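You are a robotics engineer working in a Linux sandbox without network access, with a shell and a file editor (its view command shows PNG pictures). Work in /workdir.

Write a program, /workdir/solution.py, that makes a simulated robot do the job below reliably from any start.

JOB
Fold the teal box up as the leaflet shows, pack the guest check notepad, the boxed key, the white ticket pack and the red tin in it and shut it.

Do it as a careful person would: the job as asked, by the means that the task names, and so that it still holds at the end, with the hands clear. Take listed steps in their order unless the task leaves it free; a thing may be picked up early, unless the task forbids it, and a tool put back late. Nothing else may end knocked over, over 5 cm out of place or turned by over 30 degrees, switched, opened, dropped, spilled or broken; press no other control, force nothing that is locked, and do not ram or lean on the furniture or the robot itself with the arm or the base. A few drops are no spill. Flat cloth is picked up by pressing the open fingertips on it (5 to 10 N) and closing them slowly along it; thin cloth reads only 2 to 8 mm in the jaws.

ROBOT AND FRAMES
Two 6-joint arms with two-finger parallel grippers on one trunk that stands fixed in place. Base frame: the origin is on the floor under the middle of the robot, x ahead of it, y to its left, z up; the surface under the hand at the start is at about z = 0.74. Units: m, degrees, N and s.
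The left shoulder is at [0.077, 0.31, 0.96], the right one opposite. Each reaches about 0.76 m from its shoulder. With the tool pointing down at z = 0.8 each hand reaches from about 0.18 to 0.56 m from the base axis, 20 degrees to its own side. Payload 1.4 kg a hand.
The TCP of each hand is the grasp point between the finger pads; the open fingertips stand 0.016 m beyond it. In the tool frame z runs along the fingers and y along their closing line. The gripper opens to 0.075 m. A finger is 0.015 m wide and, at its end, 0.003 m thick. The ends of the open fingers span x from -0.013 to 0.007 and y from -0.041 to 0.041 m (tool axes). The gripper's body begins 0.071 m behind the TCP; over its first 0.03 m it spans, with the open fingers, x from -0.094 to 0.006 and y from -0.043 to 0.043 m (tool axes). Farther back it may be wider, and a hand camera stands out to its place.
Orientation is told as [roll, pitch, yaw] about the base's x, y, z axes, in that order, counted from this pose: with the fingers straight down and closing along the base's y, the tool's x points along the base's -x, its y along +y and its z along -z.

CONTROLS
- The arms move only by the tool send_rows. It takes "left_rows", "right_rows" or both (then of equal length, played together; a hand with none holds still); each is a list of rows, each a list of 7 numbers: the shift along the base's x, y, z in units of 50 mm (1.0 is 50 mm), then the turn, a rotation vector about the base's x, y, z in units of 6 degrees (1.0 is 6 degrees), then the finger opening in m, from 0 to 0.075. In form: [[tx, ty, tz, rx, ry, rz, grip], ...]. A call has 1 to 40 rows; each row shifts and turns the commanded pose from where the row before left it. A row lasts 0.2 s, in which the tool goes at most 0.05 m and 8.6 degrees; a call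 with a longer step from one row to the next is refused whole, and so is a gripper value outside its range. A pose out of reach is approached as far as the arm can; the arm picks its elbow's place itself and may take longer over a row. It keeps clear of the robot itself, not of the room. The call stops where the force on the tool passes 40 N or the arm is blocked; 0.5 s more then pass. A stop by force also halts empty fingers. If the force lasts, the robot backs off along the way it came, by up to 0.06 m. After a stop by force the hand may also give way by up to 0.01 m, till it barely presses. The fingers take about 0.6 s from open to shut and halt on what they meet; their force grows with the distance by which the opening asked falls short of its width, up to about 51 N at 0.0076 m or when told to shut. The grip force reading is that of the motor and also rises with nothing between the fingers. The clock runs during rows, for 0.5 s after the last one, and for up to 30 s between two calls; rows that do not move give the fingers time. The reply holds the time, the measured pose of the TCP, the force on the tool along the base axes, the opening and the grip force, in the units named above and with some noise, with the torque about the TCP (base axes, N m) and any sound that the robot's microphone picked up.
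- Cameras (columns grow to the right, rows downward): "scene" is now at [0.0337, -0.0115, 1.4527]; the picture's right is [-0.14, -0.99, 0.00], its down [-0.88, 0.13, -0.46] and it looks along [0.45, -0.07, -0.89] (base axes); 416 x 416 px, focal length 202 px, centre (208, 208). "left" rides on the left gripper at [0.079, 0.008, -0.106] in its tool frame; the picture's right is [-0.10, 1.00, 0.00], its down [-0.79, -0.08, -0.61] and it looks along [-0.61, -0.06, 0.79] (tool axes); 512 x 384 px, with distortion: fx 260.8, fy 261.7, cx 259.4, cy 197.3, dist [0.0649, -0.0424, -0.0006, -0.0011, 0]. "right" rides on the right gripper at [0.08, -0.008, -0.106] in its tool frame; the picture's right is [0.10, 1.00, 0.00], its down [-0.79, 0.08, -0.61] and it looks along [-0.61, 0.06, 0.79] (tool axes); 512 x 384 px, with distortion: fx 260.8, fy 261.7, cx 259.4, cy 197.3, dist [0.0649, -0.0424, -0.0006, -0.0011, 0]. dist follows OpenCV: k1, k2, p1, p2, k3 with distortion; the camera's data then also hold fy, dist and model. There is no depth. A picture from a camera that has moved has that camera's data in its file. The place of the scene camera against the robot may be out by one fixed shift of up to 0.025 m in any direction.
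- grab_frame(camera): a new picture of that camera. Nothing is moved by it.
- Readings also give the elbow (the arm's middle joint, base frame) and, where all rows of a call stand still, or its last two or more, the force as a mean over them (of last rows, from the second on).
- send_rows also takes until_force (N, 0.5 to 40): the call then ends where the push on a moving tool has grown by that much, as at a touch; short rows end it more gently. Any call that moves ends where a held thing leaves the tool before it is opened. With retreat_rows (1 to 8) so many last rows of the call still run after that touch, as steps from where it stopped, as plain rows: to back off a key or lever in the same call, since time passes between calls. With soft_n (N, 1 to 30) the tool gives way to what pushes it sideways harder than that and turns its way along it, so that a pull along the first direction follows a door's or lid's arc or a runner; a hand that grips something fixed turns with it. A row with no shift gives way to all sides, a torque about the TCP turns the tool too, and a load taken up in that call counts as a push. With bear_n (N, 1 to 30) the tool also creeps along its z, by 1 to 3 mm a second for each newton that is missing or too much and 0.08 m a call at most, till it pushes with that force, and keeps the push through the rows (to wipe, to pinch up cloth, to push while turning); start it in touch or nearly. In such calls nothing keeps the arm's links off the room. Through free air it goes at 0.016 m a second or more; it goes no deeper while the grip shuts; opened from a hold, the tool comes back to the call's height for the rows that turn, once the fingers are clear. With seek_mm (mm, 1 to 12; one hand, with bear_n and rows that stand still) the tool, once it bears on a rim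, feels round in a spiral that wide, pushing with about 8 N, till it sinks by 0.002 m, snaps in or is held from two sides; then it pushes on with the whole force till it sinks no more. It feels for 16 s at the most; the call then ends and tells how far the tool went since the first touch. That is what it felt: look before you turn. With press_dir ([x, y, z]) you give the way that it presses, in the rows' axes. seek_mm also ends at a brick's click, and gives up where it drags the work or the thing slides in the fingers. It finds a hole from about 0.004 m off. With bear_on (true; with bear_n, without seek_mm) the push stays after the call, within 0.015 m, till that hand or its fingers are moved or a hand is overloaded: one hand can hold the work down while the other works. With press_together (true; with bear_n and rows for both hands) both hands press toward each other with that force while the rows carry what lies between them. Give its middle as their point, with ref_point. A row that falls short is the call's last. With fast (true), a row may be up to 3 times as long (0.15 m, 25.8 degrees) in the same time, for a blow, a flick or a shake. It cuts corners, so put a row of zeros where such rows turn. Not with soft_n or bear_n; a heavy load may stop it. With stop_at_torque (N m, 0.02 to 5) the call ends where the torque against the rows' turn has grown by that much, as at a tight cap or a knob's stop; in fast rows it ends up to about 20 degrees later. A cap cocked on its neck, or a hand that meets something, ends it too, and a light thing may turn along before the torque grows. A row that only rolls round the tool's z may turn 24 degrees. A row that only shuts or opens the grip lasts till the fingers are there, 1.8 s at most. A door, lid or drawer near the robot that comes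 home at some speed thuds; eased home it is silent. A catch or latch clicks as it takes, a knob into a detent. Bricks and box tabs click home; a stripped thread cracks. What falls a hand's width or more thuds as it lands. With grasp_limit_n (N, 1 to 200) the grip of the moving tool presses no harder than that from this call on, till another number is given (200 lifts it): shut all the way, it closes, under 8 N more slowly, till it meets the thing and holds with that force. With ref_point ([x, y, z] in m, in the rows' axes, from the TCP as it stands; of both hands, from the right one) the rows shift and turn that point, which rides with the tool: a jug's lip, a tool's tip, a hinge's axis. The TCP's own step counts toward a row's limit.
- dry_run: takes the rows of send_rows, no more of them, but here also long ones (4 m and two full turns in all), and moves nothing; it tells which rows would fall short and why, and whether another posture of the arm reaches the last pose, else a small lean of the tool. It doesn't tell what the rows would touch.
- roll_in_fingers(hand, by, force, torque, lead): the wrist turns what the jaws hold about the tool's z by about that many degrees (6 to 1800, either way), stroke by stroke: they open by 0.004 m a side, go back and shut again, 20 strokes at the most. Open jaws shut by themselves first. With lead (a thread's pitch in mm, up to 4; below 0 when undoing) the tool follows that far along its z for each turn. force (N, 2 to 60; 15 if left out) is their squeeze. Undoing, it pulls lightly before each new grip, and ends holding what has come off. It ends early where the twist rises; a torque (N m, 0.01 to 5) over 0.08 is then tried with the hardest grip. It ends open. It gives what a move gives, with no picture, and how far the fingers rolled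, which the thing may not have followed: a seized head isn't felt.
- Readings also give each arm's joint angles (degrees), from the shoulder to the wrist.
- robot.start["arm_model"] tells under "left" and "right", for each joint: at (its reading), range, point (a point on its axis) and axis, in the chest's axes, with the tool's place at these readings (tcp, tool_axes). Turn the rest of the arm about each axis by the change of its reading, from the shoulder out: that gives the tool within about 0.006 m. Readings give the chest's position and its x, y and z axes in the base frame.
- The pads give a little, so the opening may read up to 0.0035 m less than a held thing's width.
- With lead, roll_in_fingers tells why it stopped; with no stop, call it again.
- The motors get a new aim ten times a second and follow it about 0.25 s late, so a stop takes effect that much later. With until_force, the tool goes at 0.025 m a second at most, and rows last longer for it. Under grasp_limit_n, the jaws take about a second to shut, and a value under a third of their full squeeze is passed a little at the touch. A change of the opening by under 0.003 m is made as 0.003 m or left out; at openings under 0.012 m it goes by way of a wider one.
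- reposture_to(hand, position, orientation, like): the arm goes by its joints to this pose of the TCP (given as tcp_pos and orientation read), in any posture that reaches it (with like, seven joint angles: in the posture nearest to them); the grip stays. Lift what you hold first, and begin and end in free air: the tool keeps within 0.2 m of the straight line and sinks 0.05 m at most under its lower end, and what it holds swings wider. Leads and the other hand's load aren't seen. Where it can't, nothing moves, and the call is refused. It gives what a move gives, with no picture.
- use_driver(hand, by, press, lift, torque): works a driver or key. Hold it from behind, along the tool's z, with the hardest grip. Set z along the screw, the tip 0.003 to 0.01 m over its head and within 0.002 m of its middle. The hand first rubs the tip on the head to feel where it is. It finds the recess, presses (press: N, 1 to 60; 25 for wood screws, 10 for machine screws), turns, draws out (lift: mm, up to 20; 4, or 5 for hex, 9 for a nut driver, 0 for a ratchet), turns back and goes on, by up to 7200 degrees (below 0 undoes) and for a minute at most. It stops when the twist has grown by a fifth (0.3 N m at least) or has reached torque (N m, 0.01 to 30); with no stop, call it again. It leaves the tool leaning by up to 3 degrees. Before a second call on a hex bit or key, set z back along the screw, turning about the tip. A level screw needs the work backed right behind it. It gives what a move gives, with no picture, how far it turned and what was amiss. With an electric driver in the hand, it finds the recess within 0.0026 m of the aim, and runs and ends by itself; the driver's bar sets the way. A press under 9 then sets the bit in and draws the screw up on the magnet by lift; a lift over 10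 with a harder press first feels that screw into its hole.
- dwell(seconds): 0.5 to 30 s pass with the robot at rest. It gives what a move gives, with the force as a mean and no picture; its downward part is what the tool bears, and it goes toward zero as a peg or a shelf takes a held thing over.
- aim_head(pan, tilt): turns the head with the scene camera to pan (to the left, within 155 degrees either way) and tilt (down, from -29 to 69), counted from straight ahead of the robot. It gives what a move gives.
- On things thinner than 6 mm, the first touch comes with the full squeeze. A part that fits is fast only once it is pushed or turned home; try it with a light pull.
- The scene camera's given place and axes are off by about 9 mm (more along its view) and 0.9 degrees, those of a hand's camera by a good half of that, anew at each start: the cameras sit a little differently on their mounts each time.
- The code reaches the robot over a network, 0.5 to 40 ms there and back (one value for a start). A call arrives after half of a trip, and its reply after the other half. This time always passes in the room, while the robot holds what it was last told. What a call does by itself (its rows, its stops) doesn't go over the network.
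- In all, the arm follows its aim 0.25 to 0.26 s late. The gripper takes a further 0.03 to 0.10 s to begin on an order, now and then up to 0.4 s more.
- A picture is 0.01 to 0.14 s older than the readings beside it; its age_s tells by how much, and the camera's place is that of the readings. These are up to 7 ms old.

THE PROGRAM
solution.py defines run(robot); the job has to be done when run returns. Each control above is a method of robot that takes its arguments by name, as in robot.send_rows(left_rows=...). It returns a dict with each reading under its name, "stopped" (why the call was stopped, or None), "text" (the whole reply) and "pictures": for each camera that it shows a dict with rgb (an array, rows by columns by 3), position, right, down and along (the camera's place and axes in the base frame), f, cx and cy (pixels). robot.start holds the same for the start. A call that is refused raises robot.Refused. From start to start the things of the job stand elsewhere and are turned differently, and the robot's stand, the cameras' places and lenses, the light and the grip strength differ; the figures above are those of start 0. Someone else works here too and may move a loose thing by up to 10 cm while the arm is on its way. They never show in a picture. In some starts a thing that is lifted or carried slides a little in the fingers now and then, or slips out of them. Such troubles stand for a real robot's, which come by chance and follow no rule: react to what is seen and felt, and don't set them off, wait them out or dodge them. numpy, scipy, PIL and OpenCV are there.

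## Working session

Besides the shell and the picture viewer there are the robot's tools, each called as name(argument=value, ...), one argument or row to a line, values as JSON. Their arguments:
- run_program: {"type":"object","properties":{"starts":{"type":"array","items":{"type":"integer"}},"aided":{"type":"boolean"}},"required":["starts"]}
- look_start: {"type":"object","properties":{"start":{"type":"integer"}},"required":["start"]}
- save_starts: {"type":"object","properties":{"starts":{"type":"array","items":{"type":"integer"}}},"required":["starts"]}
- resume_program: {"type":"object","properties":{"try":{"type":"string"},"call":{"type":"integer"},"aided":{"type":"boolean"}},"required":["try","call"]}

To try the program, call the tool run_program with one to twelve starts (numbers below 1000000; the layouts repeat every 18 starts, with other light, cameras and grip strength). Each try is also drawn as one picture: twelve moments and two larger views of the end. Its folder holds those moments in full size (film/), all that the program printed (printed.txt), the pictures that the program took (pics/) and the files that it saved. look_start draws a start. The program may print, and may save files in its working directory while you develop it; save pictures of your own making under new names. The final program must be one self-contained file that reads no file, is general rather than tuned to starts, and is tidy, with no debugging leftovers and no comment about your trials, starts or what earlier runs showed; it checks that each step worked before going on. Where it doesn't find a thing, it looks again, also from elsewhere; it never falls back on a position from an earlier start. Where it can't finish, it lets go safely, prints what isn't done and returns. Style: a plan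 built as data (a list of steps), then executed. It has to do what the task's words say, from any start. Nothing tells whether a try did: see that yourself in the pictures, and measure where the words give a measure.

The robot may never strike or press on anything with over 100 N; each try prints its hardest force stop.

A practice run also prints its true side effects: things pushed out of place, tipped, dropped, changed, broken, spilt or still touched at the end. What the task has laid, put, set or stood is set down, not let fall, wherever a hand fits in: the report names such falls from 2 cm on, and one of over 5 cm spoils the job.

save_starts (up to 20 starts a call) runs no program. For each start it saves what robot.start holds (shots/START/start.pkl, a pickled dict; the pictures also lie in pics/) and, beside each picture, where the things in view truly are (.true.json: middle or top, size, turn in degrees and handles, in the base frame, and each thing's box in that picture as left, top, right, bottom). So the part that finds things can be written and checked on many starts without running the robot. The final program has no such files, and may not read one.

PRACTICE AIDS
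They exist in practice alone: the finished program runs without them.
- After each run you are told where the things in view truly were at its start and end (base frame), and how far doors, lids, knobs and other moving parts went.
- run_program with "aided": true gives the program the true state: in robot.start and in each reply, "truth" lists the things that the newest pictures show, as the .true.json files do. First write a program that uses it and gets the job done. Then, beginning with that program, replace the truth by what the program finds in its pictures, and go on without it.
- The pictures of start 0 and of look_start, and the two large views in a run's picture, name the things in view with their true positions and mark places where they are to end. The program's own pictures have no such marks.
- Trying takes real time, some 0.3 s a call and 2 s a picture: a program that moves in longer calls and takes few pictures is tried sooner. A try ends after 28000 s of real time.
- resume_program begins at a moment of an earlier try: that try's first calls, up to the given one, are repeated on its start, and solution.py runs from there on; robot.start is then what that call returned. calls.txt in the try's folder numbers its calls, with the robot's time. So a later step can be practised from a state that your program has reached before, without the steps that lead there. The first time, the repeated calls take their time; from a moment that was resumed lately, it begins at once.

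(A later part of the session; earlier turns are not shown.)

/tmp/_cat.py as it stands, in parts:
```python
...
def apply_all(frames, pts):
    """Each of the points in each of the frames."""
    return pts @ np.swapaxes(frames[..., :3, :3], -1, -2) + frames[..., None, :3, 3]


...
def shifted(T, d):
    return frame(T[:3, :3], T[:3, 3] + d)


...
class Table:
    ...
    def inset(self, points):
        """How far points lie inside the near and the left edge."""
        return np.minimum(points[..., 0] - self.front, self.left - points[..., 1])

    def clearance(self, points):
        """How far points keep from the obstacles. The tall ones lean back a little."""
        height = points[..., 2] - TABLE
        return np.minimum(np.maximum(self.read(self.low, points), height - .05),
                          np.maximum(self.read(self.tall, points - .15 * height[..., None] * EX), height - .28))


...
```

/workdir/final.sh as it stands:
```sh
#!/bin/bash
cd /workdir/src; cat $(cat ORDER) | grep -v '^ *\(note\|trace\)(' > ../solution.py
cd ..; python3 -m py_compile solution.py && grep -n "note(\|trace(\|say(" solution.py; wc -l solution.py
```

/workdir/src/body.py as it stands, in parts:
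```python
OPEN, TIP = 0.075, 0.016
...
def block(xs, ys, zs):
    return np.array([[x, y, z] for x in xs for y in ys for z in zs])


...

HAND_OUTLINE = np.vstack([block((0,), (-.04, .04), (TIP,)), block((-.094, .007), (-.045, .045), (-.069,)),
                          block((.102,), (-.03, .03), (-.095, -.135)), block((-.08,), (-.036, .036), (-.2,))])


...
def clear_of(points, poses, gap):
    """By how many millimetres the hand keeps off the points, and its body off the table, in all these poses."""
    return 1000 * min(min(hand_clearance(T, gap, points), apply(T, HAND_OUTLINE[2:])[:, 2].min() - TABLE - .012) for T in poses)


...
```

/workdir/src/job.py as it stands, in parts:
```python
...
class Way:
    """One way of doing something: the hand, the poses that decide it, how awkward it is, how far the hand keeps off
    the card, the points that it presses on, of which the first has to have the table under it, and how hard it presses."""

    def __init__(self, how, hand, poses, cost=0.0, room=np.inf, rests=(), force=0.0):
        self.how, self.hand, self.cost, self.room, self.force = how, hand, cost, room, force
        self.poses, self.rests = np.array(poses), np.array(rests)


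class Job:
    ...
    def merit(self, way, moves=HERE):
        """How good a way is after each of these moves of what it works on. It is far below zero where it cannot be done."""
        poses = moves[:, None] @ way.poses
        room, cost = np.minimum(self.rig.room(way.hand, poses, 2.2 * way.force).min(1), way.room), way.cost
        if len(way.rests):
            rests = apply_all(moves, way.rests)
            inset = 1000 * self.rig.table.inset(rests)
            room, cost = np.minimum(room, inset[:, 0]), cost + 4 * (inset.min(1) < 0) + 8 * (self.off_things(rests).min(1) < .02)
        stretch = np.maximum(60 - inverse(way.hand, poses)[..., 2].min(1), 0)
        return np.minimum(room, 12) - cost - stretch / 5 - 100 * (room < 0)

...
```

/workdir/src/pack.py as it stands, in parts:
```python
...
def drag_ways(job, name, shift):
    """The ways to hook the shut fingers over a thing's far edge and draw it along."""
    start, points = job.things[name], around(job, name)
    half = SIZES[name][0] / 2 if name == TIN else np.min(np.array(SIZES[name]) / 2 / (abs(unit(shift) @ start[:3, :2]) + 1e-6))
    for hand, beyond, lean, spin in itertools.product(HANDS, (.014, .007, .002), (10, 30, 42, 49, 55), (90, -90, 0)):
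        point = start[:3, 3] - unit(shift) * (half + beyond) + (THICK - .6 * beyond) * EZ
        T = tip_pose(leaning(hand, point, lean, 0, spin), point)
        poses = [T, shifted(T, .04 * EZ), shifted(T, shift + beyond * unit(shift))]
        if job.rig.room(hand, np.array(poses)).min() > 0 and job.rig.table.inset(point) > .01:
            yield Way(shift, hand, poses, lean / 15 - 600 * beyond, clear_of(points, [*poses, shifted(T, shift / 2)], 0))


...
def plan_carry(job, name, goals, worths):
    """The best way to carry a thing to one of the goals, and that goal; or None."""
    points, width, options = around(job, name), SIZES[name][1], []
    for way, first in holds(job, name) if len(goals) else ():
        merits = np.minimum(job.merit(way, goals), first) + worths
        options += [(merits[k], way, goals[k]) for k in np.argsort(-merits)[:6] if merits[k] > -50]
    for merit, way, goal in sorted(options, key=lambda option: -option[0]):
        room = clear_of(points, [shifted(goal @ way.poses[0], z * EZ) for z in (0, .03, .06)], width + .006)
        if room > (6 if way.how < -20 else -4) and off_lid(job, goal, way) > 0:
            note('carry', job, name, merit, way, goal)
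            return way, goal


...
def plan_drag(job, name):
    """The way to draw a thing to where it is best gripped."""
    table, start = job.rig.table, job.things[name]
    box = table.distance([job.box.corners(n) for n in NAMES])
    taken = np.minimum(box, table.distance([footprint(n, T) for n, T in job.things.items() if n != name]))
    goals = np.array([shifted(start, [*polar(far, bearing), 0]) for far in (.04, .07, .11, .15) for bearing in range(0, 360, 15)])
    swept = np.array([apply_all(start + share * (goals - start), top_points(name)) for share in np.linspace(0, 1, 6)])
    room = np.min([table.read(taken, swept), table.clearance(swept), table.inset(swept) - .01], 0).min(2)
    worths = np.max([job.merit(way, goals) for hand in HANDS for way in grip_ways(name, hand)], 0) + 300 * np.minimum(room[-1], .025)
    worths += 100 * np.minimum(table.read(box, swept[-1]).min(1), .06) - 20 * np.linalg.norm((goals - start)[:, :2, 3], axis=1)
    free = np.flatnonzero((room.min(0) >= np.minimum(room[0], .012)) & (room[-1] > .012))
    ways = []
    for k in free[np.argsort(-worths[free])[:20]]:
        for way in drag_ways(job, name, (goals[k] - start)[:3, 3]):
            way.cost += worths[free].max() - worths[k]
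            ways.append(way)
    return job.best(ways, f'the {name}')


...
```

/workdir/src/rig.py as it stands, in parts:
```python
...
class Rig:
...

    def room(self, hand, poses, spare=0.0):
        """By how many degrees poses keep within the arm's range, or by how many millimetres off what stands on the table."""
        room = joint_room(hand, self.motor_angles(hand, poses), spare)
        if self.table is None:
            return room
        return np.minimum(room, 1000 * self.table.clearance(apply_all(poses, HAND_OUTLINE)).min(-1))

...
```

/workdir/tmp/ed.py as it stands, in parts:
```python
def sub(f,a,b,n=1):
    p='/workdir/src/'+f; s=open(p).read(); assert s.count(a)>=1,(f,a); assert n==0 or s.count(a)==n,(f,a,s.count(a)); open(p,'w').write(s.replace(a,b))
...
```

View /workdir/tmp/a.png

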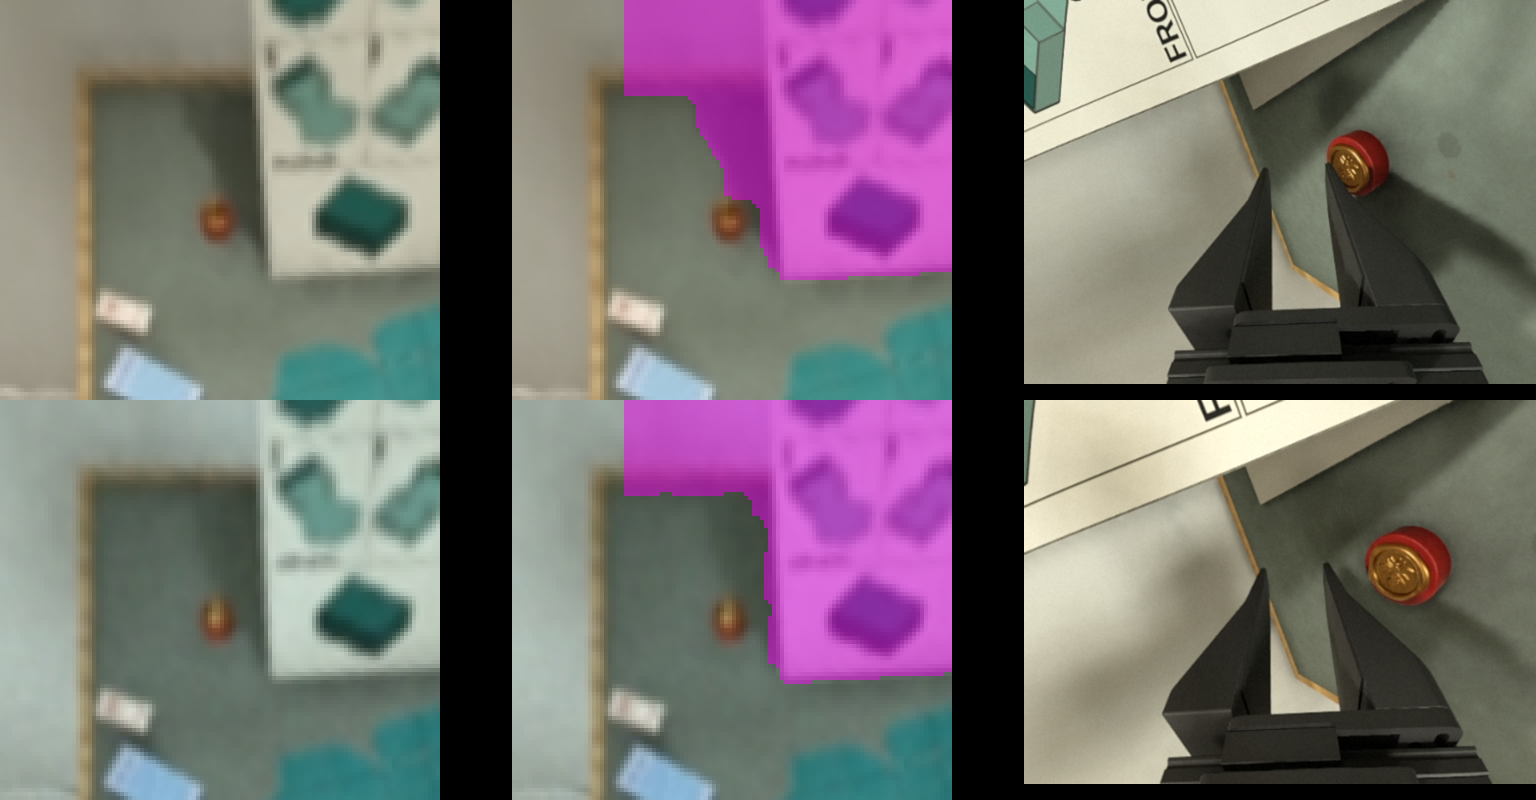

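```bash
cd /workdir && cp -r src old/src16 && grep -n "HAND_OUTLINE" src/*.py && cat tmp/ed.py && python3 - <<'E'
import sys; sys.path.insert(0,'tmp')
from ed import sub
sub('body.py','''HAND_OUTLINE = np.vstack([block((0,), (-.04, .04), (TIP,)), block((-.094, .007), (-.045, .045), (-.069,)),
                          block((.102,), (-.03, .03), (-.095, -.135)), block((-.08,), (-.036, .036), (-.2,))])
''','''HAND_BODY = np.vstack([block((-.094, .007), (-.045, .045), (-.069,)), block((.102,), (-.03, .03), (-.095, -.135)),
                       block((-.08,), (-.036, .036), (-.2,))])
''',1)
sub('body.py','HAND_OUTLINE[2:]','HAND_BODY',1)
sub('rig.py','def room(self, hand, poses, spare=0.0):','def room(self, hand, poses, spare=0.0, gap=OPEN):',1)
sub('rig.py','''        return np.minimum(room, 1000 * self.table.clearance(apply_all(poses, HAND_OUTLINE)).min(-1))''','''        outline = np.vstack([block((0,), (-gap / 2 - .0025, gap / 2 + .0025), (TIP,)), HAND_BODY])
        return np.minimum(room, 1000 * self.table.clearance(apply_all(poses, outline)).min(-1))''',1)
sub('job.py','''    the card, the points that it presses on, of which the first has to have the table under it, and how hard it presses."""

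    def __init__(self, how, hand, poses, cost=0.0, room=np.inf, rests=(), force=0.0):
        self.how, self.hand, self.cost, self.room, self.force = how, hand, cost, room, force
''','''    the card, the points that it presses on, of which the first has to have the table under it, how hard it presses,
    and how wide the fingers open."""

    def __init__(self, how, hand, poses, cost=0.0, room=np.inf, rests=(), force=0.0, gap=OPEN):
        self.how, self.hand, self.cost, self.room, self.force, self.gap = how, hand, cost, room, force, gap
''',1)
sub('job.py','self.rig.room(way.hand, poses, 2.2 * way.force)','self.rig.room(way.hand, poses, 2.2 * way.force, way.gap)',1)
sub('pack.py','''        if job.rig.room(hand, np.array(poses)).min() > 0 and job.rig.table.inset(point) > .01:
            yield Way(shift, hand, poses, lean / 15 - 600 * beyond, clear_of(points, [*poses, shifted(T, shift / 2)], 0))''','''        if job.rig.room(hand, np.array(poses), gap=0).min() > 0 and job.rig.table.inset(point) > .01:
            yield Way(shift, hand, poses, lean / 15 - 600 * beyond, clear_of(points, [*poses, shifted(T, shift / 2)], 0), gap=0)''',1)
sub('pack.py','if room > (6 if way.how < -20 else -4) and','if room > max(-way.how / 2 - 9, -4) and',1)
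sub('pack.py','for k in free[np.argsort(-worths[free])[:20]]:','for k in free[np.argsort(-worths[free])[:32]]:',1)
E
python3 tmp/t5.py | head -30; grep -n "HAND_OUTLINE" src/*.py
```

```text
src/body.py:63:HAND_OUTLINE = np.vstack([block((0,), (-.04, .04), (TIP,)), block((-.094, .007), (-.045, .045), (-.069,)),
src/body.py:81:    return 1000 * min(min(hand_clearance(T, gap, points), apply(T, HAND_OUTLINE[2:])[:, 2].min() - TABLE - .012) for T in poses)
src/calib.py:22:        if rig.room(hand, T) > 8 and rig.table.clearance(apply(T, HAND_OUTLINE)).min() > .055:
src/rig.py:70:        return np.minimum(room, 1000 * self.table.clearance(apply_all(poses, HAND_OUTLINE)).min(-1))
def sub(f,a,b,n=1):
    p='/workdir/src/'+f; s=open(p).read(); assert s.count(a)>=1,(f,a); assert n==0 or s.count(a)==n,(f,a,s.count(a)); open(p,'w').write(s.replace(a,b))
def between(f,a,b,new):
    """replace from the start of a up to the start of b"""
    p='/workdir/src/'+f; s=open(p).read(); i=s.index(a); j=s.index(b,i+1) if b else len(s); open(p,'w').write(s[:i]+new+s[j:])
0 [-0.13   0.075] 22.4 10 10.9
1 [-0.145  0.039] 22.3 6 8.0
2 [-0.15  0.  ] 21.2 6 8.1
3 [-0.106  0.028] 18.5 6 8.0
4 [-0.095  0.055] 18.4 10 10.9
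5 [-0.068  0.018] 17.9 6 8.0
6 [-0.061  0.035] 17.8 10 10.9
7 [-0.106  0.106] 17.5 11 10.2
8 [-0.11  0.  ] 17.5 6 8.1
9 [-0.055  0.095] 17.3 11 11.1
10 [-0.078  0.078] 17.3 11 10.2
11 [-0.049  0.049] 17.2 11 10.2
12 [-0.07  0.  ] 15.9 6 8.1
13 [-0.035  0.061] 15.8 11 11.1
14 [-0.028  0.106] 14.0 11 8.4
15 [-0.018  0.068] 13.3 11 8.4
16 [-0.028  0.028] 11.3 11 10.2
17 [-0.02   0.035] 8.5 11 11.1
18 [-0.035  0.02 ] 7.4 10 10.9
19 [-0.039  0.01 ] 5.0 6 8.0
20 [0.   0.11] 4.6 13 8.4
21 [-0.01   0.039] -104.3 11 8.4
22 [0.   0.07] -113.9 13 8.4
23 [0.   0.04] -115.1 13 8.4
24 [0.018 0.068] -119.3 14 8.4
25 [0.01  0.039] -120.3 14 8.4
26 [0.028 0.106] -125.2 14 8.4
1.2137105464935303
0 [-0.145  0.039] 22.3 6 7.9
1 [-0.13   0.075] 22.1 7 10.9
src/calib.py:22:        if rig.room(hand, T) > 8 and rig.table.clearance(apply(T, HAND_OUTLINE)).min() > .055:
```

```bash
cd /workdir && python3 - <<'E'
import sys; sys.path.insert(0,'tmp')
from ed import sub
sub('body.py','''                       block((-.08,), (-.036, .036), (-.2,))])
''','''                       block((-.08,), (-.036, .036), (-.2,))])


def hand_outline(gap):
    return np.vstack([block((0,), (-gap / 2 - .0025, gap / 2 + .0025), (TIP,)), HAND_BODY])
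''',1)
sub('rig.py','''        outline = np.vstack([block((0,), (-gap / 2 - .0025, gap / 2 + .0025), (TIP,)), HAND_BODY])
        return np.minimum(room, 1000 * self.table.clearance(apply_all(poses, outline)).min(-1))''','''        return np.minimum(room, 1000 * self.table.clearance(apply_all(poses, hand_outline(gap))).min(-1))''',1)
sub('calib.py','HAND_OUTLINE','hand_outline(OPEN)',1)
sub('pack.py','[:32]]:','[:24]]:',1)
E
grep -n "HAND_OUTLINE" src/*.py tmp/*.py | head; ./final.sh; python3 tmp/undefined.py; ./build.sh ""; cat src/fold.py
```

```text
tmp/r1.py:21:            best=max(((joint_room(h,T@P).min(),h,w) for h in HANDS for w,P in ways(name,h,sl,sd) if apply(T@P[0],HAND_OUTLINE[2:])[:,2].min()>TABLE+.008),key=lambda x:x[0])
2299 solution.py
undefined set()
unused ['run', 'torque'] twice set()


EARS = ('front ear+', 'back ear+', 'back ear-', 'front ear-')
HEEL = np.array([-.06, 0, -.055])

# For each kind of panel: where along its crease it may be taken, and how far the hand leans over with it.
# The flap is left well short of square, since its spring against the front wall is what keeps the lid shut.
FOLDS = {'side': ((0, -.02, .02), 32), 'inner': ((0, -.015, .015, -.034, .034), 0),
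         'wing': ((.215, .205, .225), 32), 'flap': ((0, .02, -.02, .04), 16)}
PIN = (-.04, CARD / 2)
SWEEP = np.linspace((2, .064), (38, .037), 9)
SQUEEZE = (.031, .026, .021, .017, .013, .009)
PINCHED = .017
PRESS = 21
EAR_BEND = 153

# How the front wall stands after it was pulled up, after the inner wall was rolled but did not hold, and when it is locked.
RAISED = {'front': 50, 'top': 2, 'inner': 46}
SPRUNG = {'front': 51, 'top': 22, 'inner': 68}, {'front': 53, 'top': 46, 'inner': 64}
LOCKED = {'front': 90, 'top': 88, 'inner': 92, 'front ear-': 90, 'front ear+': 90, 'side-': 89, 'side+': 89}


def set_after(bend):
    """The angle that a crease springs back to after it was held bent that far."""
    return .635 * bend - 6.3


def panel_ways(box, name, pry_lean=30, also=lambda s: []):
    places, lean = FOLDS[name.rstrip('+-')]
    others = rim_points(box, [n for n in NAMES if name not in carried_by(n)], .012)
    for along, slant, flip in itertools.product(places, (0, -15, 15, -30, 30), (1, -1)):
        s = Stance(box, name, along, slant, flip)
        wide = [s.pose(-2, (.025, 0)), s.pose(pry_lean, (-.01, 0), -OPEN / 2), s.pose(0, (.025, .07))]
        narrow = [s.pose(lean, polar(.035, 90 + lean)), s.pose(0, (0, .11))]
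        if lean > 20:
            wide.append(s.pose(0, PIN, -OPEN / 2))
            narrow.append(s.pose(SWEEP[-1][0], PIN, -PINCHED / 2))
        room = min(clear_of(others, wide, OPEN), clear_of(others, narrow, .018))
        yield Way(s, 'right', wide + narrow + also(s), abs(slant) / 3 + 30 * abs(along - places[0]), room,
                  [s.point((-.002, 0)), s.point((.063, 0))], PRESS)


def hover(job, s):
    job.rig.travel({'right': s.pose(0, (.025, .07))}, grip={'right': OPEN}, height=TABLE + .14, rest=2)
    job.observe('right')
    s.anchor(job.box)


def take_stance(job, name, ways):
    """Hovers over a panel, with the box laid anew if it lies badly for that."""
    for _ in range(3):
        if max(job.merit(way)[0] for way in ways(job.box)) < -50:
            arrange(job, ways(job.box))
        before = job.box.T
        way = job.best(ways(job.box), f'the {name}')
        hover(job, way.how)
        if job.merit(way, (job.box.T @ inv(before))[None])[0] > -50:
            return way.how
    raise Failed(f'the box does not stay where a hand gets at the {name}')


def plant(job, s, x, gap, lean):
    """Brings the inner fingertip to just over the card at a place. Gives the place that has to be aimed at for that."""
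    aim = x
    for _ in range(3):
        job.right([s.pose(lean, (aim, .012), -gap / 2)], gap)
        job.right([s.pose(lean, (aim, .003), -gap / 2)], step=.006, rest=1)
        miss = s.tip(job.rig, -gap / 2)[0] - x
        if abs(miss) < .003:
            break
        aim -= .8 * miss
    return aim


def check_footing(job, s, lean=0):
    rig = job.rig
    if abs(s.tip(rig, -rig.gap('right') / 2)[1] - CARD) > .008 or abs(s.lean(rig) - lean) > 5:
        raise Failed(f'the fingertips found no level footing at the {s.name}')


def pry(job, s, most):
    """Bends a flat panel up a little: one fingertip holds the card down, the other lifts the panel by its cut edge.
    Tells how far the hand leant with the edge still on the fingertip."""
    rig, inside = job.rig, .014
    wide = min(OPEN, s.length + inside + .008)
    aim = plant(job, s, -inside, wide, -1.5)
    job.right([s.pressing(force, -1.5, (aim, CARD / 2), -wide / 2, (0, -s.flip * wide / 4, TIP)) for force in (3, 16)], step=.025, rest=1)
    trace(job, s, 'planted')
    check_footing(job, s)
    job.right(gap=0, grasp_limit_n=8, rest=3)
    gap, held, lag = rig.gap('right'), 0, 0
    place = (s.tip(rig, -gap / 2)[0], CARD / 2)
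    stages = [[0, 2], [4], [8, 12], [16, 20, 24], *np.array_split(np.arange(27, most + 1, 3), most // 20)]
    for leans, limit in zip(stages, (9, 10, 12, 11, 10, 11)):
        job.right([s.pressing(PRESS, lean + lag, place, -gap / 2) for lean in leans], grasp_limit_n=limit, turn=8.4)
        trace(job, s, 'prying')
        if rig.gap('right') < s.length - .012 or rig.reply['stopped']:
            break
        if rig.gap('right') > s.length - .009 and rig.reply['right_grip_force'] > 3:
            held = s.lean(rig)
        lag = np.clip(lag + .5 * (leans[-1] - s.lean(rig)), 0, 4)
    trace(job, s, 'pry', True)
    lean, place = s.lean(rig), (s.tip(rig, -rig.gap('right') / 2)[0], CARD / 2)
    easing = [s.pressing(force, share * lean, place, -OPEN / 2) for force, share in ((10, .8), (5, .6), (2, .4), (0, .2))]
    job.right(easing + [s.pose(0, (place[0], z), -OPEN / 2) for z in (.01, .06)], OPEN, rest=1)
    return held


def climb(job, s):
    """Shuts the jaws on a panel that stands up a little, rising with it till it is upright between them."""
    start = job.box.angles[s.name]
    depth = s.length * np.sin(np.radians(min(start + 2, 22))) + .001
    stages = [(gap, np.degrees(np.arctan2(depth, gap))) for gap in (s.length - .008, .036, .028, .021, .015, .009, 0)]
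    path, gaps = zip(*[(s.pressing(6 * (start < 30), 0, polar(s.length, angle) - (0, depth), gap / 2), gap)
                       for gap, angle in stages if angle > min(start, 85) - 8])
    if start < 30:
        aim = plant(job, s, -.010, OPEN, -1)
        job.right([s.pressing(5, -1, (aim, CARD / 2), -OPEN / 2)], step=.008, rest=1)
        check_footing(job, s)
    else:
        out, up = polar(s.length, start)
        job.right([s.pose(0, (out / 2, z)) for z in (.07, up - depth)], out + .028, step=.02, rest=1)
    job.right(path[:1] * 4, gaps[0] + np.linspace(.0105, 0, 4), grasp_limit_n=200, rest=2)
    job.right(path[1:] or path, gaps[1:] or gaps, rest=1)
    for limit in (45, 200):
        job.right(gap=0, grasp_limit_n=limit)
    trace(job, s, 'climbed', True)
    return job.holds_card() and s.tip(job.rig)[1] > s.length / 2


def take_panel(job, name, ways, pry_lean=30):
    """Ends with the panel upright between the jaws, and gives the hand's stance."""
    for _ in range(12):
        s = take_stance(job, name, ways)
        if job.box.angles[name] < 10:
            job.expect({}, {name: 15}, {name: 32}, {name: 50})
            if pry(job, s, pry_lean) > pry_lean - 9:
                job.expect({name: 13}, {name: 30})
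        elif climb(job, s):
            return s
        else:
            job.right([s.pose(0, (.025, .06))], OPEN, rest=2)
            job.expect({name: 5}, {name: 35}, {name: 55})
    raise Failed(f'the fingers did not get hold of the {name}')


def bend(job, s, lean, seconds, result):
    """Leans over with the panel in the jaws, holds it there a while, and lets it spring back to the result."""
    x, radius = s.tip(job.rig)
    s.K = s.K @ frame(None, [x, 0, 0])
    job.expect({s.name: result}, {s.name: result - 25}, {s.name: 15})
    job.right([s.pressing(6, tilt, polar(radius, 90 + tilt)) for tilt in np.linspace(0, lean, 6)[1:]], rest=2)
    job.rig.call('dwell', seconds=seconds)
    if job.holds_card() and s.lean(job.rig) > lean - 8:
        job.expect({})
    trace(job, s, 'held', True)
    job.right([s.pose(tilt, polar(radius, 90 + tilt)) for tilt in np.linspace(lean, 0, 5)[1:]])
    job.right([s.pose(0, polar(radius, angle)) for angle in (86, 80)], .03, rest=1)
    job.right([s.pose(0, (.01, .08))], rest=2)


def overbend(job, s):
    """One fingertip pins the card down while the other sweeps the panel over, so far that it springs back to square.
    Tells whether the panel was felt to come to its stop."""
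    rig, (leans, gaps) = job.rig, SWEEP.T
    job.right([s.pose(0, (-.03, up), -OPEN / 2) for up in (.07, .028)], OPEN, step=.025)
    pin = np.array([plant(job, s, PIN[0], gaps[0], leans[0]), CARD / 2])
    job.right([s.pressing(force, leans[0], pin, -gaps[0] / 2) for force in (3, 18)], step=.02, rest=1)
    trace(job, s, 'pinned')
    check_footing(job, s, leans[0])
    path = [s.pressing(PRESS, lean, pin, -gap / 2) for lean, gap in SWEEP]
    steady, met = job.right(path, gaps, rest=1, grasp_limit_n=200), False
    for gap in SQUEEZE:
        if steady and not met:
            steady = job.right([s.pressing(PRESS, leans[-1], pin, -PINCHED / 2)], gap, rest=1)
            met = rig.reply['right_grip_force'] > 1.8 and rig.call('dwell', seconds=1)['right_grip_force'] > 1.3
    if steady:
        rig.call('dwell', seconds=10)
        trace(job, s, 'swept', True)
        job.right(path[::-2], gaps[::-2], turn=8.4)
    job.right([s.pose(0, pin + (0, up), -gaps[0] / 2) for up in (.003, .01, .09)], gaps[0], step=.025, rest=2)
    return steady and met


def fold_panel(job, name):
    """Folds up a side, a wing or the flap."""
    def ways(box):
        return panel_ways(box, name)

    _, lean = FOLDS[name.rstrip('+-')]
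    bent = set_after(90 + lean)
    wanted = bent if name == 'flap' else 87 if name in SIDES else 92
    if job.box.angles[name] >= wanted - 10 and not job.doubts:
        return
    arrange(job, ways(job.box))
    job.rig.park('left')
    if job.box.angles[name] < 50:
        bend(job, take_panel(job, name, ways), lean, 8 if wanted == bent else 1, bent)
    for tries in range(5):
        s = take_stance(job, name, ways)
        leans_out = name != 'flap' and tries < 3 and job.measured[name] < wanted - 3.5
        if job.box.angles[name] >= wanted - 10 and not leans_out:
            return
        if job.box.angles[name] < 50 or tries == 4:
            break
        job.expect({name: 76})
        if overbend(job, s):
            job.expect({name: wanted}, {name: 64})
    raise Failed(f'the {name} did not stay up')


def fold_side(job, count):
    """Folds up the side that is easier to get at, unless that many are up. The first is the handle by which the box is slid."""
    order = sorted(SIDES, key=lambda n: -job.box.angles[n] - max(job.merit(way)[0] for way in panel_ways(job.box, n)))
    fold_panel(job, order[count - 1])


def loosen_inner_wall(job):
    """Bends the inner wall up a little while no ears stand in the hand's way. A slanted hand seldom pries it that far."""
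    def ways(box):
        for way in panel_ways(box, 'inner', 39):
            way.cost += abs(way.how.slant) / 3
            yield way

    if job.box.angles['inner'] < 28:
        arrange(job, ways(job.box))
        bend(job, take_panel(job, 'inner', ways, 39), 0, 2, 44)
        job.observe('right')
    if job.box.angles['inner'] < 28:
        raise Failed('the inner wall did not stay up')


def hold_ways(box):
    """The left hand's fingertips on the far end of the blank, clear of the right arm at the back ears."""
    stands = list(itertools.product((-.03, .03), (.26, .30), (30, 40, 20), (-90, -60, 60, 90)))
    points = apply(box.T, np.array([(x, y, CARD) for x, y, _, _ in stands]))
    poses = [tip_pose(leaning('left', point, pitch, 0, spin), point) for point, (_, _, pitch, spin) in zip(points, stands)]
    rooms = arms_apart(poses, [T for name in ('back ear-', 'back ear+') for way in ear_ways(box, name)[::2] for T in way.poses])
    for (x, _, pitch, spin), point, T, room in zip(stands, points, poses, rooms):
        yield Way(T, 'left', [T], abs(pitch - 30) / 10 + abs(abs(spin) - 90) / 30 + (x > 0) + max(35 - room, 0) / 3, rests=[point], force=18)


def hold_down(job):
    """The left hand pins the lid to the table, unless it does so already."""
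    rig = job.rig
    if rig.pose('left')[2, 3] > TABLE + .03 or rig.force('left')[2] < 8:
        T = job.choose(hold_ways(job.box), 'the lid')
        rig.travel({'left': shifted(T, .015 * EZ)}, grip={'left': 0}, height=TABLE + .10)
        rig.move({'left': [T]}, step=.006)
        rig.move({'left': [loaded('left', T, -18 * EZ)]}, step=.02, rest=1)


def ear_pose(box, name, angle, flip):
    K = crease_frame(box.bent({PANELS[name][0]: 89}), name, np.sign(PANELS[name][3][0, 0]) * (HX + .033))
    out, top = K[:3, :3] @ rot(EY, -angle) @ EX, K[:3, 1] * np.sign(K[2, 1])
    return tip_pose(axes(-top, flip * out), K[:3, 3] + out * (.035 + .004 * flip))


def raised(T, lean):
    """The right hand lifted off a pose, and leaning back toward its shoulder so as to reach that far."""
    axis = np.cross(unit((T[:3, 3] - joint_lines('right')[0][0]) * (1, 1, 0)), EZ)
    return shifted(about(axis, apply(T, TIP * EZ), lean) @ T, .06 * EZ)


def ear_ways(box, name):
    ways = []
    for flip, lean in itertools.product((1, -1), (0, 12)):
        poses = [ear_pose(box, name, angle, flip) for angle in (0, 45, 90, EAR_BEND)]
        ways.append(Way((flip, lean), 'right', poses + [raised(T, lean) for T in poses[::2]], lean / 8))
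    return ways


def fold_ear(job, name):
    """An ear has to spring back no farther than square, or it jams on the wall that comes up against it."""
    rig, wanted = job.rig, set_after(EAR_BEND)
    flip, lean = job.choose(ear_ways(job.box, name), f'the {name}')
    start = job.box.angles[name]

    def poses(*angles):
        return [ear_pose(job.box, name, angle, flip) for angle in angles]

    rig.travel({'right': raised(*poses(start), lean)}, grip={'right': .045}, height=TABLE + .10, rest=2)
    job.observe('right')
    job.right([raised(*poses(start), lean), *poses(start)], step=.03, rest=1)
    job.right(gap=0, grasp_limit_n=200, rest=2)
    if not job.holds_card():
        raise Failed(f'the {name} is not between the fingers')
    job.expect({name: wanted}, {name: 45}, {name: 10})
    job.right(poses(*np.linspace(start, EAR_BEND, 20)[1:]), turn=8.4, rest=1)
    rig.call('dwell', seconds=8)
    if not job.holds_card():
        raise Failed(f'the {name} slipped out of the fingers')
    job.expect({})
    trace(job, Stance(job.box, 'side' + name[-1], 0, 0, 1), name, True)
    job.right(poses(*np.linspace(EAR_BEND, wanted, 9)[1:]), turn=8.4, rest=1)
    job.right(gap=.025, rest=1)
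    job.right([raised(*poses(wanted), lean)])


def fold_ears(job):
    ears = [name for name in EARS if job.box.angles[name] < 60]
    arrange(job, hold_ways(job.box), *(ear_ways(job.box, name) for name in ears))
    hold_down(job)
    for name in ears:
        fold_ear(job, name)


def on_inner(front, inner, radius):
    """The place that far up the inner wall, with both walls' angles counted from the table."""
    return polar(WALL + .0044, front) + polar(radius, inner)


def raise_ways(box):
    def upright(s):
        return [Stance(box, 'front', s.along, s.slant, s.flip).pose(55, on_inner(88, 145, .038))]

    return panel_ways(box, 'inner', 0, upright)


def raise_front(job):
    """Pulls the front wall upright by the inner wall; both spring back half way."""
    s = job.choose(raise_ways(job.box), 'the inner wall')
    hover(job, s)
    if not climb(job, s):
        raise Failed('the fingers did not get hold of the inner wall')
    radius = s.tip(job.rig)[1]
    s = Stance(job.box, 'front', s.along, s.slant, s.flip)
    job.expect(RAISED, {'front': 20}, {'front': 0})
    way = [(5, 92), (15, 100), (30, 112), (45, 124), (60, 134), (75, 141), (88, 145)]
    job.right([s.pressing(polar(-3, f) + polar(f / 70, f + 90), w - 90, on_inner(f, w, radius)) for f, w in way], rest=2)
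    job.rig.call('dwell', seconds=4)
    trace(job, s, 'raised', True)
    job.right([s.pose(w - 90, on_inner(f, w, radius)) for f, w in ((70, 122), (50, 100))])
    job.right(gap=.025, rest=1)
    job.right([s.pose(10, on_inner(50, 100, .075)), s.pose(0, (.03, .15))], rest=2)
    job.observe('right')
    if job.box.angles['front'] < 28:
        raise Failed('the front wall did not come up')


def ridge_stance(box, flip):
    """The jaws astride the front wall, so slanted that the heel of the hand comes down on its ridge."""
    return Stance(box, 'front', .055 * flip, 25 * flip, flip)


def ridge_ways(box):
    return [Way(flip, 'right', [ridge_stance(box, flip).pose(0, (0, z)) for z in (0, .09)], flip > 0) for flip in (1, -1)]


def roll_ways(box):
    for way in ridge_ways(box):
        s = Stance(box, 'front', .025 * way.how, 0, way.how)
        yield Way(s, 'right', [*way.poses, s.pose(-35, (.07, .09)), s.pose(-45, (-.015, .06)), s.pose(0, (0, .02))], way.cost)


def roll_inner(job, s):
    """Pushes the front wall up against the ears and wipes the inner wall over them, till the double wall is between the jaws."""
    front, inner, gap = job.box.angles['front'], sum(job.box.angles[n] for n in ('front', 'top', 'inner')), .045

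    def pushing(share, clear):
        f, w = front + share * (88 - front), inner + share * (148 - inner)
        return s.pose(-35, on_inner(f, w, .030) + polar(clear, w - 90), -gap / 2)

    job.rig.travel({'right': shifted(pushing(0, .018), .02 * EZ)}, grip={'right': gap})
    job.right([pushing(0, .018)], step=.025)
    job.right([pushing(share, .004) for share in np.linspace(0, 1, 5)], step=.012, rest=1)
    trace(job, s, 'up', True)
    for angle, radius, force in ((160, .033, 1), (180, .036, 2), (200, .039, 3), (220, .042, 5), (235, .044, 6), (250, .045, 6), (260, .046, 5), (270, .047, 4)):
        tip = np.array([-.002, WALL + .003]) + polar(radius, angle) + polar(.002, angle - 90)
        lean, place, gap = s.spanning(tip, (.003, min(.046, tip[1])))
        job.right([s.pressing(force, lean, place)], gap if angle < 270 else 0, step=.01, rest=1, grasp_limit_n=200)
    trace(job, s, 'rolled', True)
    if not job.holds_card(.003, .010) or s.tip(job.rig)[1] > .046:
        raise Failed('the inner wall did not roll over the ears')


def press_ridge(job, s, x, inward, force, lean=0, height=.018):
    place = np.array([x, .058]) - polar(.058 - height, 90 + lean)
    job.right([s.pressing((-inward, -force), lean, place, spot=HEEL)], step=.01, turn=5, rest=2)
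    trace(job, s, f'heel {force}', True)


def press_home(job, s, x):
    """Squeezes the double wall lightly and presses it down with the heel of the hand, so that its tabs go into the floor."""
    press_ridge(job, s, x, 0, 0, 0, .022)
    for limit in (12, 8):
        job.right(gap=0, grasp_limit_n=limit, rest=2)
    for inward, down in ((0, 8), (0, 15), (0, 28), (6, 30)):
        press_ridge(job, s, x, inward, down)
    job.right(gap=0, grasp_limit_n=200, rest=2)
    job.right([s.pose(0, (x, .03))], .02, rest=2)


def leave_front(job, s):
    job.right([s.pose(0, (-.002, z)) for z in (.045, .06, .09)], OPEN, step=.02, rest=2)
    job.observe('right')


def lock_inner(job, s):
    """Flattens the ridge with the heel of the hand and presses the wall home, till its tabs have clicked."""
    rig = job.rig
    x, clicks = s.tip(rig)[0], rig.clicks
    job.right([s.pose(0, (x, .028))], .020, rest=1)
    s = ridge_stance(job.box, s.flip)
    press_ridge(job, s, x + .002, 0, 0, -3, .03)
    for force in (25, 28, 30):
        press_ridge(job, s, x + .002, 0, 12, -3)
        press_ridge(job, s, x + .002, 6, force, -3)
        press_home(job, s, x)
        if rig.clicks >= clicks + 2:
            job.expect(LOCKED, *SPRUNG)
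            break
    leave_front(job, s)


def fold_front(job):
    """Front wall up, inner wall rolled over the ears and clicked into the floor."""
    if job.doubts:
        s = ridge_stance(job.box, job.choose(ridge_ways(job.box), 'the front wall'))
        job.rig.travel({'right': s.pose(0, (-.002, .10))}, grip={'right': OPEN}, height=TABLE + .14, rest=2)
        job.observe('right')
    if job.box.angles['front'] > 80:
        return
    flat = job.box.angles['front'] < 28
    arrange(job, hold_ways(job.box), roll_ways(job.box), *([raise_ways(job.box)] if flat else []))
    hold_down(job)
    if flat:
        raise_front(job)
    s = job.choose(roll_ways(job.box), 'the front wall')
    job.expect({}, *SPRUNG, RAISED, LOCKED)
    roll_inner(job, s)
    lock_inner(job, s)
    if job.box.angles['front'] < 80:
        raise Failed('the inner wall did not click home')


def tipped(box, angle):
    return box.T @ about(-EX, (0, HY, CARD / 2), angle) @ inv(box.T)


def tip_ways(box):
    lid = rim_points(box, ('lid', 'flap', 'wing-', 'wing+'))
    for slant, flip, most in itertools.product((0, -15, 15), (1, -1), (85, 75)):
        s = Stance(box, 'front', 0, slant, flip)
        T = s.pose(0, (-.002, .032))
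        poses = [tipped(box, angle) @ T for angle in np.linspace(0, most, 5)]
        after = [shifted(T, .06 * EZ), ridge_stance(box, flip).pose(0, (0, 0))]
        yield Way((s, most), 'right', poses + after, (85 - most) / 3 + abs(slant) / 5, clear_of(lid, poses, .006),
                  [apply(box.T, (x, HY, 0)) for x in (-.05, .05)])


def fold_back(job):
    """Creases the back wall by tipping the tray over toward the lid, which the table holds back."""
    rig = job.rig
    if job.box.angles['back'] > 18:
        return
    arrange(job, tip_ways(job.box))
    s, most = job.choose(tip_ways(job.box), 'the front wall')
    rig.travel({'right': s.pose(0, (-.002, .09))}, grip={'right': .035}, height=TABLE + .12, rest=1)
    job.observe('right')
    s.anchor(job.box)
    job.right([s.pose(0, (-.002, z)) for z in (.09, .032)], step=.03, rest=1)
    job.right(gap=0, grasp_limit_n=200, rest=2)
    if not job.holds_card(.003, .009):
        raise Failed('the front wall is not between the fingers')
    T = rig.pose('right')
    path = [tipped(job.box, angle) @ T for angle in np.linspace(0, most, 13)]
    job.expect({'back': .55 * most - 14}, {'back': 0})
    job.right([loaded('right', P, -1.5 * EZ) for P in path[1:]], step=.01, turn=4, rest=1)
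    rig.call('dwell', seconds=10)
    trace(job, s, 'tipped', True)
    job.right(path[-2::-1], step=.02, rest=1)
    trace(job, s, 'back', True)
    x = s.tip(rig)[0]
    job.right(gap=.015, rest=2)
    s = ridge_stance(job.box, s.flip)
    press_ridge(job, s, x, 0, 0, 0, .032)
    press_home(job, s, x)
    leave_front(job, s)
    if job.box.angles['back'] < 18:
        raise Failed('the back wall did not come up')
```

run_program(
  starts=[1072,1073,1074,1075,1076,1077,1078,1079,1080,1081,1082,1083],
)

```text
start 1072: the program ran to its end; ended at 1248 s after 722 calls; force stops 1, the hardest at 40 N; side effects: none; picture: runs/098_start1072/film.png
truly, at the start (base frame, m): teal box middle [0.37, -0.303, 0.741], turned 23.0 degrees; guest check notepad middle [0.447, 0.144, 0.748], turned -171.0 degrees; teal box inside top [0.37, -0.302, 0.742], turned 23.0 degrees; boxed key middle [0.303, 0.177, 0.748], turned -86.0 degrees; white ticket pack middle [0.551, 0.187, 0.748], turned 117.0 degrees; red tin middle [0.227, 0.114, 0.748], turned -7.0 degrees; teal box lid middle [0.293, -0.118, 0.741], turned to -0.0 degrees (shut 90.0, open 0.0); teal box back wall middle [0.331, -0.208, 0.741], turned to -0.0 degrees (shut 90.0, open 0.0); teal box right lid wing middle [0.401, -0.068, 0.741], turned to 0.0 degrees (shut 90.0, open 0.0); teal box lid flap middle [0.256, -0.03, 0.741], turned to -0.0 degrees (shut 90.0, open 0.0); teal box right back ear middle [0.45, -0.16, 0.741], turned to 0.0 degrees (shut 90.0, open 0.0); teal box left lid wing middle [0.182, -0.16, 0.741], turned to 0.0 degrees (shut 90.0, open 0.0); teal box left back ear middle [0.213, -0.259, 0.741], turned to 0.0 degrees (shut 90.0, open 0.0); teal box right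 side middle [0.489, -0.253, 0.741], turned to 0.0 degrees (shut 90.0, open 0.0); teal box left side middle [0.252, -0.352, 0.741], turned to 0.0 degrees (shut 90.0, open 0.0); leaflet middle [0.66, -0.124, 0.873], turned -87.0 degrees
truly, at the end (base frame, m): white ticket pack middle [0.409, -0.377, 0.766], turned -71.0 degrees; red tin middle [0.388, -0.325, 0.766], turned 20.0 degrees; teal box left lid wing middle [0.309, -0.387, 0.774], turned to 93.8 degrees (shut 90.0, open 0.0); teal box left side middle [0.305, -0.39, 0.769], turned to 89.4 degrees (shut 90.0, open 0.0); teal box wall top middle [0.425, -0.425, 0.796], turned to 87.3 degrees (shut 90.0, open 0.0); teal box lid middle [0.399, -0.352, 0.795], turned to 92.1 degrees (shut 90.0, open 0.0); teal box lid flap middle [0.423, -0.419, 0.771], turned to 87.8 degrees (shut 90.0, open 0.0); teal box inner wall middle [0.424, -0.422, 0.769], turned to 91.9 degrees (shut 90.0, open 0.0); teal box front wall middle [0.425, -0.427, 0.769], turned to 89.5 degrees (shut 90.0, open 0.0); short divider middle [0.266, -0.625, 0.755], turned -90.0 degrees; short divider middle [0.3, -0.625, 0.755], turned -90.0 degrees; long divider middle [0.334, -0.625, 0.755], turned -90.0 degrees; divider rest middle [0.3, -0.625, 0.746], turned -90.0 degrees; teal box back wall middle [0.376, -0.285, 0.769], turned to 88.3 degrees (shut 90.0, open 0.0); teal box right lid wing middle [0.49, -0.324, 0.774], turned to 95.7 degrees (shut 90.0, open 0.0); teal box right back ear middle [0.445, -0.264, 0.769], turned to 89.5 degrees (shut 90.0, open 0.0)
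truly, parts that move: teal box lid turns from 90 (shut) to 0 (open) degrees: -0 at the start, -1.5 to 92.1 on the way, 92.1 at the end; teal box back wall turns from 90 (shut) to 0 (open) degrees: -0 at the start, -1.1 to 90.4 on the way, 88.3 at the end; teal box right lid wing turns from 90 (shut) to 0 (open) degrees: 0 at the start, 0 to 161.5 on the way, 95.7 at the end; teal box lid flap turns from 90 (shut) to 0 (open) degrees: -0 at the start, -0.1 to 116.4 on the way, 87.8 at the end; teal box right back ear turns from 90 (shut) to 0 (open) degrees: 0 at the start, -10.6 to 152.2 on the way, 89.5 at the end; teal box left lid wing turns from 90 (shut) to 0 (open) degrees: 0 at the start, 0 to 159.1 on the way, 93.8 at the end; teal box left back ear turns from 90 (shut) to 0 (open) degrees: 0 at the start, -12.2 to 152.4 on the way, 86.5 at the end; teal box right side turns from 90 (shut) to 0 (open) degrees: 0 at the start, 0 to 143 on the way, 89.3 at the end
done 722

start 1073: the program ran to its end; ended at 1358 s after 780 calls; force stops 0; side effects: none; picture: runs/098_start1073/film.png
truly, at the start (base frame, m): teal box middle [0.461, -0.283, 0.741], turned 1.0 degrees; guest check notepad middle [0.45, 0.146, 0.748], turned 33.0 degrees; teal box inside top [0.461, -0.282, 0.742], turned 1.0 degrees; boxed key middle [0.331, 0.182, 0.748], turned -72.0 degrees; white ticket pack middle [0.654, 0.215, 0.748], turned 34.0 degrees; red tin middle [0.549, 0.235, 0.748], turned -85.0 degrees; teal box left lid wing middle [0.339, -0.08, 0.741], turned to 0.0 degrees (shut 90.0, open 0.0); teal box left back ear middle [0.331, -0.183, 0.741], turned to 0.0 degrees (shut 90.0, open 0.0); teal box lid middle [0.458, -0.082, 0.741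], turned to 0.0 degrees (shut 90.0, open 0.0); teal box left side middle [0.333, -0.285, 0.741], turned to 0.0 degrees (shut 90.0, open 0.0); teal box back wall middle [0.46, -0.181, 0.741], turned to -0.0 degrees (shut 90.0, open 0.0); teal box lid flap middle [0.456, 0.012, 0.741], turned to -0.0 degrees (shut 90.0, open 0.0); teal box left front ear middle [0.335, -0.386, 0.741], turned to -0.0 degrees (shut 90.0, open 0.0); teal box right lid wing middle [0.577, -0.076, 0.741], turned to 0.0 degrees (shut 90.0, open 0.0); teal box right back ear middle [0.588, -0.179, 0.741], turned to 0.0 degrees (shut 90.0, open 0.0); teal box front wall middle [0.463, -0.385, 0.741], turned to -0.0 degrees (shut 90.0, open 0.0)
truly, at the end (base frame, m): red tin middle [0.413, -0.258, 0.766], turned -132.0 degrees; teal box left lid wing middle [0.348, -0.333, 0.774], turned to 95.1 degrees (shut 90.0, open 0.0); teal box left side middle [0.344, -0.338, 0.769], turned to 89.4 degrees (shut 90.0, open 0.0); teal box wall top middle [0.468, -0.35, 0.796], turned to 86.6 degrees (shut 90.0, open 0.0); short divider middle [0.366, -0.625, 0.755], turned -90.0 degrees; teal box lid middle [0.429, -0.282, 0.795], turned to 92.7 degrees (shut 90.0, open 0.0); teal box lid flap middle [0.465, -0.344, 0.771], turned to 87.2 degrees (shut 90.0, open 0.0); teal box inner wall middle [0.467, -0.347, 0.769], turned to 92.7 degrees (shut 90.0, open 0.0); short divider middle [0.4, -0.625, 0.755], turned -90.0 degrees; teal box front wall middle [0.469, -0.352, 0.769], turned to 89.5 degrees (shut 90.0, open 0.0); divider rest middle [0.4, -0.625, 0.746], turned -90.0 degrees; long divider middle [0.434, -0.625, 0.755], turned -90.0 degrees; teal box back wall middle [0.393, -0.222, 0.769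], turned to 87.9 degrees (shut 90.0, open 0.0); teal box right lid wing middle [0.514, -0.236, 0.774], turned to 91.3 degrees (shut 90.0, open 0.0); teal box right side middle [0.519, -0.236, 0.769], turned to 89.4 degrees (shut 90.0, open 0.0); keepsake box lid middle [0.57, -0.608, 0.756], turned -90.0 degrees
truly, parts that move: teal box left lid wing turns from 90 (shut) to 0 (open) degrees: 0 at the start, 0 to 160.3 on the way, 95.1 at the end; teal box left back ear turns from 90 (shut) to 0 (open) degrees: 0 at the start, -12.2 to 152.6 on the way, 88.8 at the end; teal box lid turns from 90 (shut) to 0 (open) degrees: 0 at the start, -1.4 to 92.7 on the way, 92.7 at the end; teal box left side turns from 90 (shut) to 0 (open) degrees: 0 at the start, 0 to 144.3 on the way, 89.4 at the end; teal box back wall turns from 90 (shut) to 0 (open) degrees: -0 at the start, -0.4 to 90.4 on the way, 87.9 at the end; teal box lid flap turns from 90 (shut) to 0 (open) degrees: -0 at the start, -0 to 104.8 on the way, 87.2 at the end; teal box left front ear turns from 90 (shut) to 0 (open) degrees: -0 at the start, -12.2 to 152.6 on the way, 89.6 at the end; teal box right lid wing turns from 90 (shut) to 0 (open) degrees: 0 at the start, 0 to 153.8 on the way, 91.3 at the end
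done 780

start 1074: the program ran to its end; ended at 1284 s after 717 calls; force stops 0; side effects: none; picture: runs/098_start1074/film.png
truly, at the start (base frame, m): teal box middle [0.342, -0.277, 0.741], turned -9.0 degrees; guest check notepad middle [0.563, 0.017, 0.748], turned -119.0 degrees; teal box inside top [0.342, -0.276, 0.742], turned -9.0 degrees; boxed key middle [0.247, 0.076, 0.748], turned -99.0 degrees; white ticket pack middle [0.398, 0.131, 0.748], turned 80.0 degrees; red tin middle [0.239, -0.055, 0.75], turned -145.0 degrees; teal box left lid wing middle [0.259, -0.056, 0.741], turned to -0.0 degrees (shut 90.0, open 0.0); teal box left side middle [0.215, -0.256, 0.741], turned to 0.0 degrees (shut 90.0, open 0.0); teal box back wall middle [0.359, -0.177, 0.741], turned to -0.0 degrees (shut 90.0, open 0.0); teal box lid flap middle [0.391, 0.014, 0.741], turned to 0.0 degrees (shut 90.0, open 0.0); teal box left back ear middle [0.232, -0.156, 0.741], turned to 0.0 degrees (shut 90.0, open 0.0); teal box front wall middle [0.325, -0.378, 0.741], turned to -0.0 degrees (shut 90.0, open 0.0); teal box left front ear middle [0.199, -0.356, 0.741], turned to -0.0 degrees (shut 90.0, open 0.0); teal box lid middle [0.375, -0.079, 0.741], turned to 0.0 degrees (shut 90.0, open 0.0); teal box wall top middle [0.32, -0.408, 0.741], turned to -0.0 degrees (shut 90.0, open 0.0); teal box right side middle [0.469, -0.299, 0.741], turned to -0.0 degrees (shut 90.0, open 0.0)
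truly, at the end (base frame, m): boxed key middle [0.417, -0.357, 0.75], turned -157.0 degrees; white ticket pack middle [0.428, -0.355, 0.766], turned -67.0 degrees; red tin middle [0.402, -0.306, 0.766], turned 167.0 degrees; teal box left lid wing middle [0.324, -0.368, 0.773], turned to 97.1 degrees (shut 90.0, open 0.0); teal box left side middle [0.319, -0.373, 0.769], turned to 89.4 degrees (shut 90.0, open 0.0); teal box wall top middle [0.441, -0.399, 0.796], turned to 87.9 degrees (shut 90.0, open 0.0); teal box lid middle [0.409, -0.327, 0.795], turned to 93.2 degrees (shut 90.0, open 0.0); teal box lid flap middle [0.438, -0.393, 0.77], turned to 86.7 degrees (shut 90.0, open 0.0); teal box inner wall middle [0.439, -0.396, 0.769], turned to 91.4 degrees (shut 90.0, open 0.0); teal box front wall middle [0.441, -0.401, 0.769], turned to 89.5 degrees (shut 90.0, open 0.0); teal box back wall middle [0.381, -0.263, 0.769], turned to 87.9 degrees (shut 90.0, open 0.0); short divider middle [0.266, -0.725, 0.755], turned -90.0 degrees; short divider middle [0.3, -0.725, 0.755], turned -90.0 degrees; long divider middle [0.334, -0.725, 0.755], turned -90.0 degrees; divider rest middle [0.3, -0.725, 0.746], turned -90.0 degrees; teal box right side middle [0.504, -0.292, 0.769], turned to 89.4 degrees (shut 90.0, open 0.0)
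truly, parts that move: teal box left lid wing turns from 90 (shut) to 0 (open) degrees: -0 at the start, -0 to 163.1 on the way, 97.1 at the end; teal box left side turns from 90 (shut) to 0 (open) degrees: 0 at the start, 0 to 146.3 on the way, 89.4 at the end; teal box back wall turns from 90 (shut) to 0 (open) degrees: -0 at the start, -1.1 to 90.4 on the way, 87.9 at the end; teal box lid flap turns from 90 (shut) to 0 (open) degrees: 0 at the start, -0.1 to 105.2 on the way, 86.7 at the end; teal box left back ear turns from 90 (shut) to 0 (open) degrees: 0 at the start, -20 to 152.5 on the way, 88.6 at the end; teal box front wall turns from 90 (shut) to 0 (open) degrees: -0 at the start, -0.3 to 90.5 on the way, 89.5 at the end; teal box left front ear turns from 90 (shut) to 0 (open) degrees: -0 at the start, -20 to 152.7 on the way, 89.6 at the end; teal box lid turns from 90 (shut) to 0 (open) degrees: 0 at the start, -1.6 to 93.2 on the way, 93.2 at the end
done 717

start 1075: the program ran to its end; ended at 1289 s after 738 calls; force stops 1, the hardest at 40 N; side effects: none; picture: runs/098_start1075/film.png
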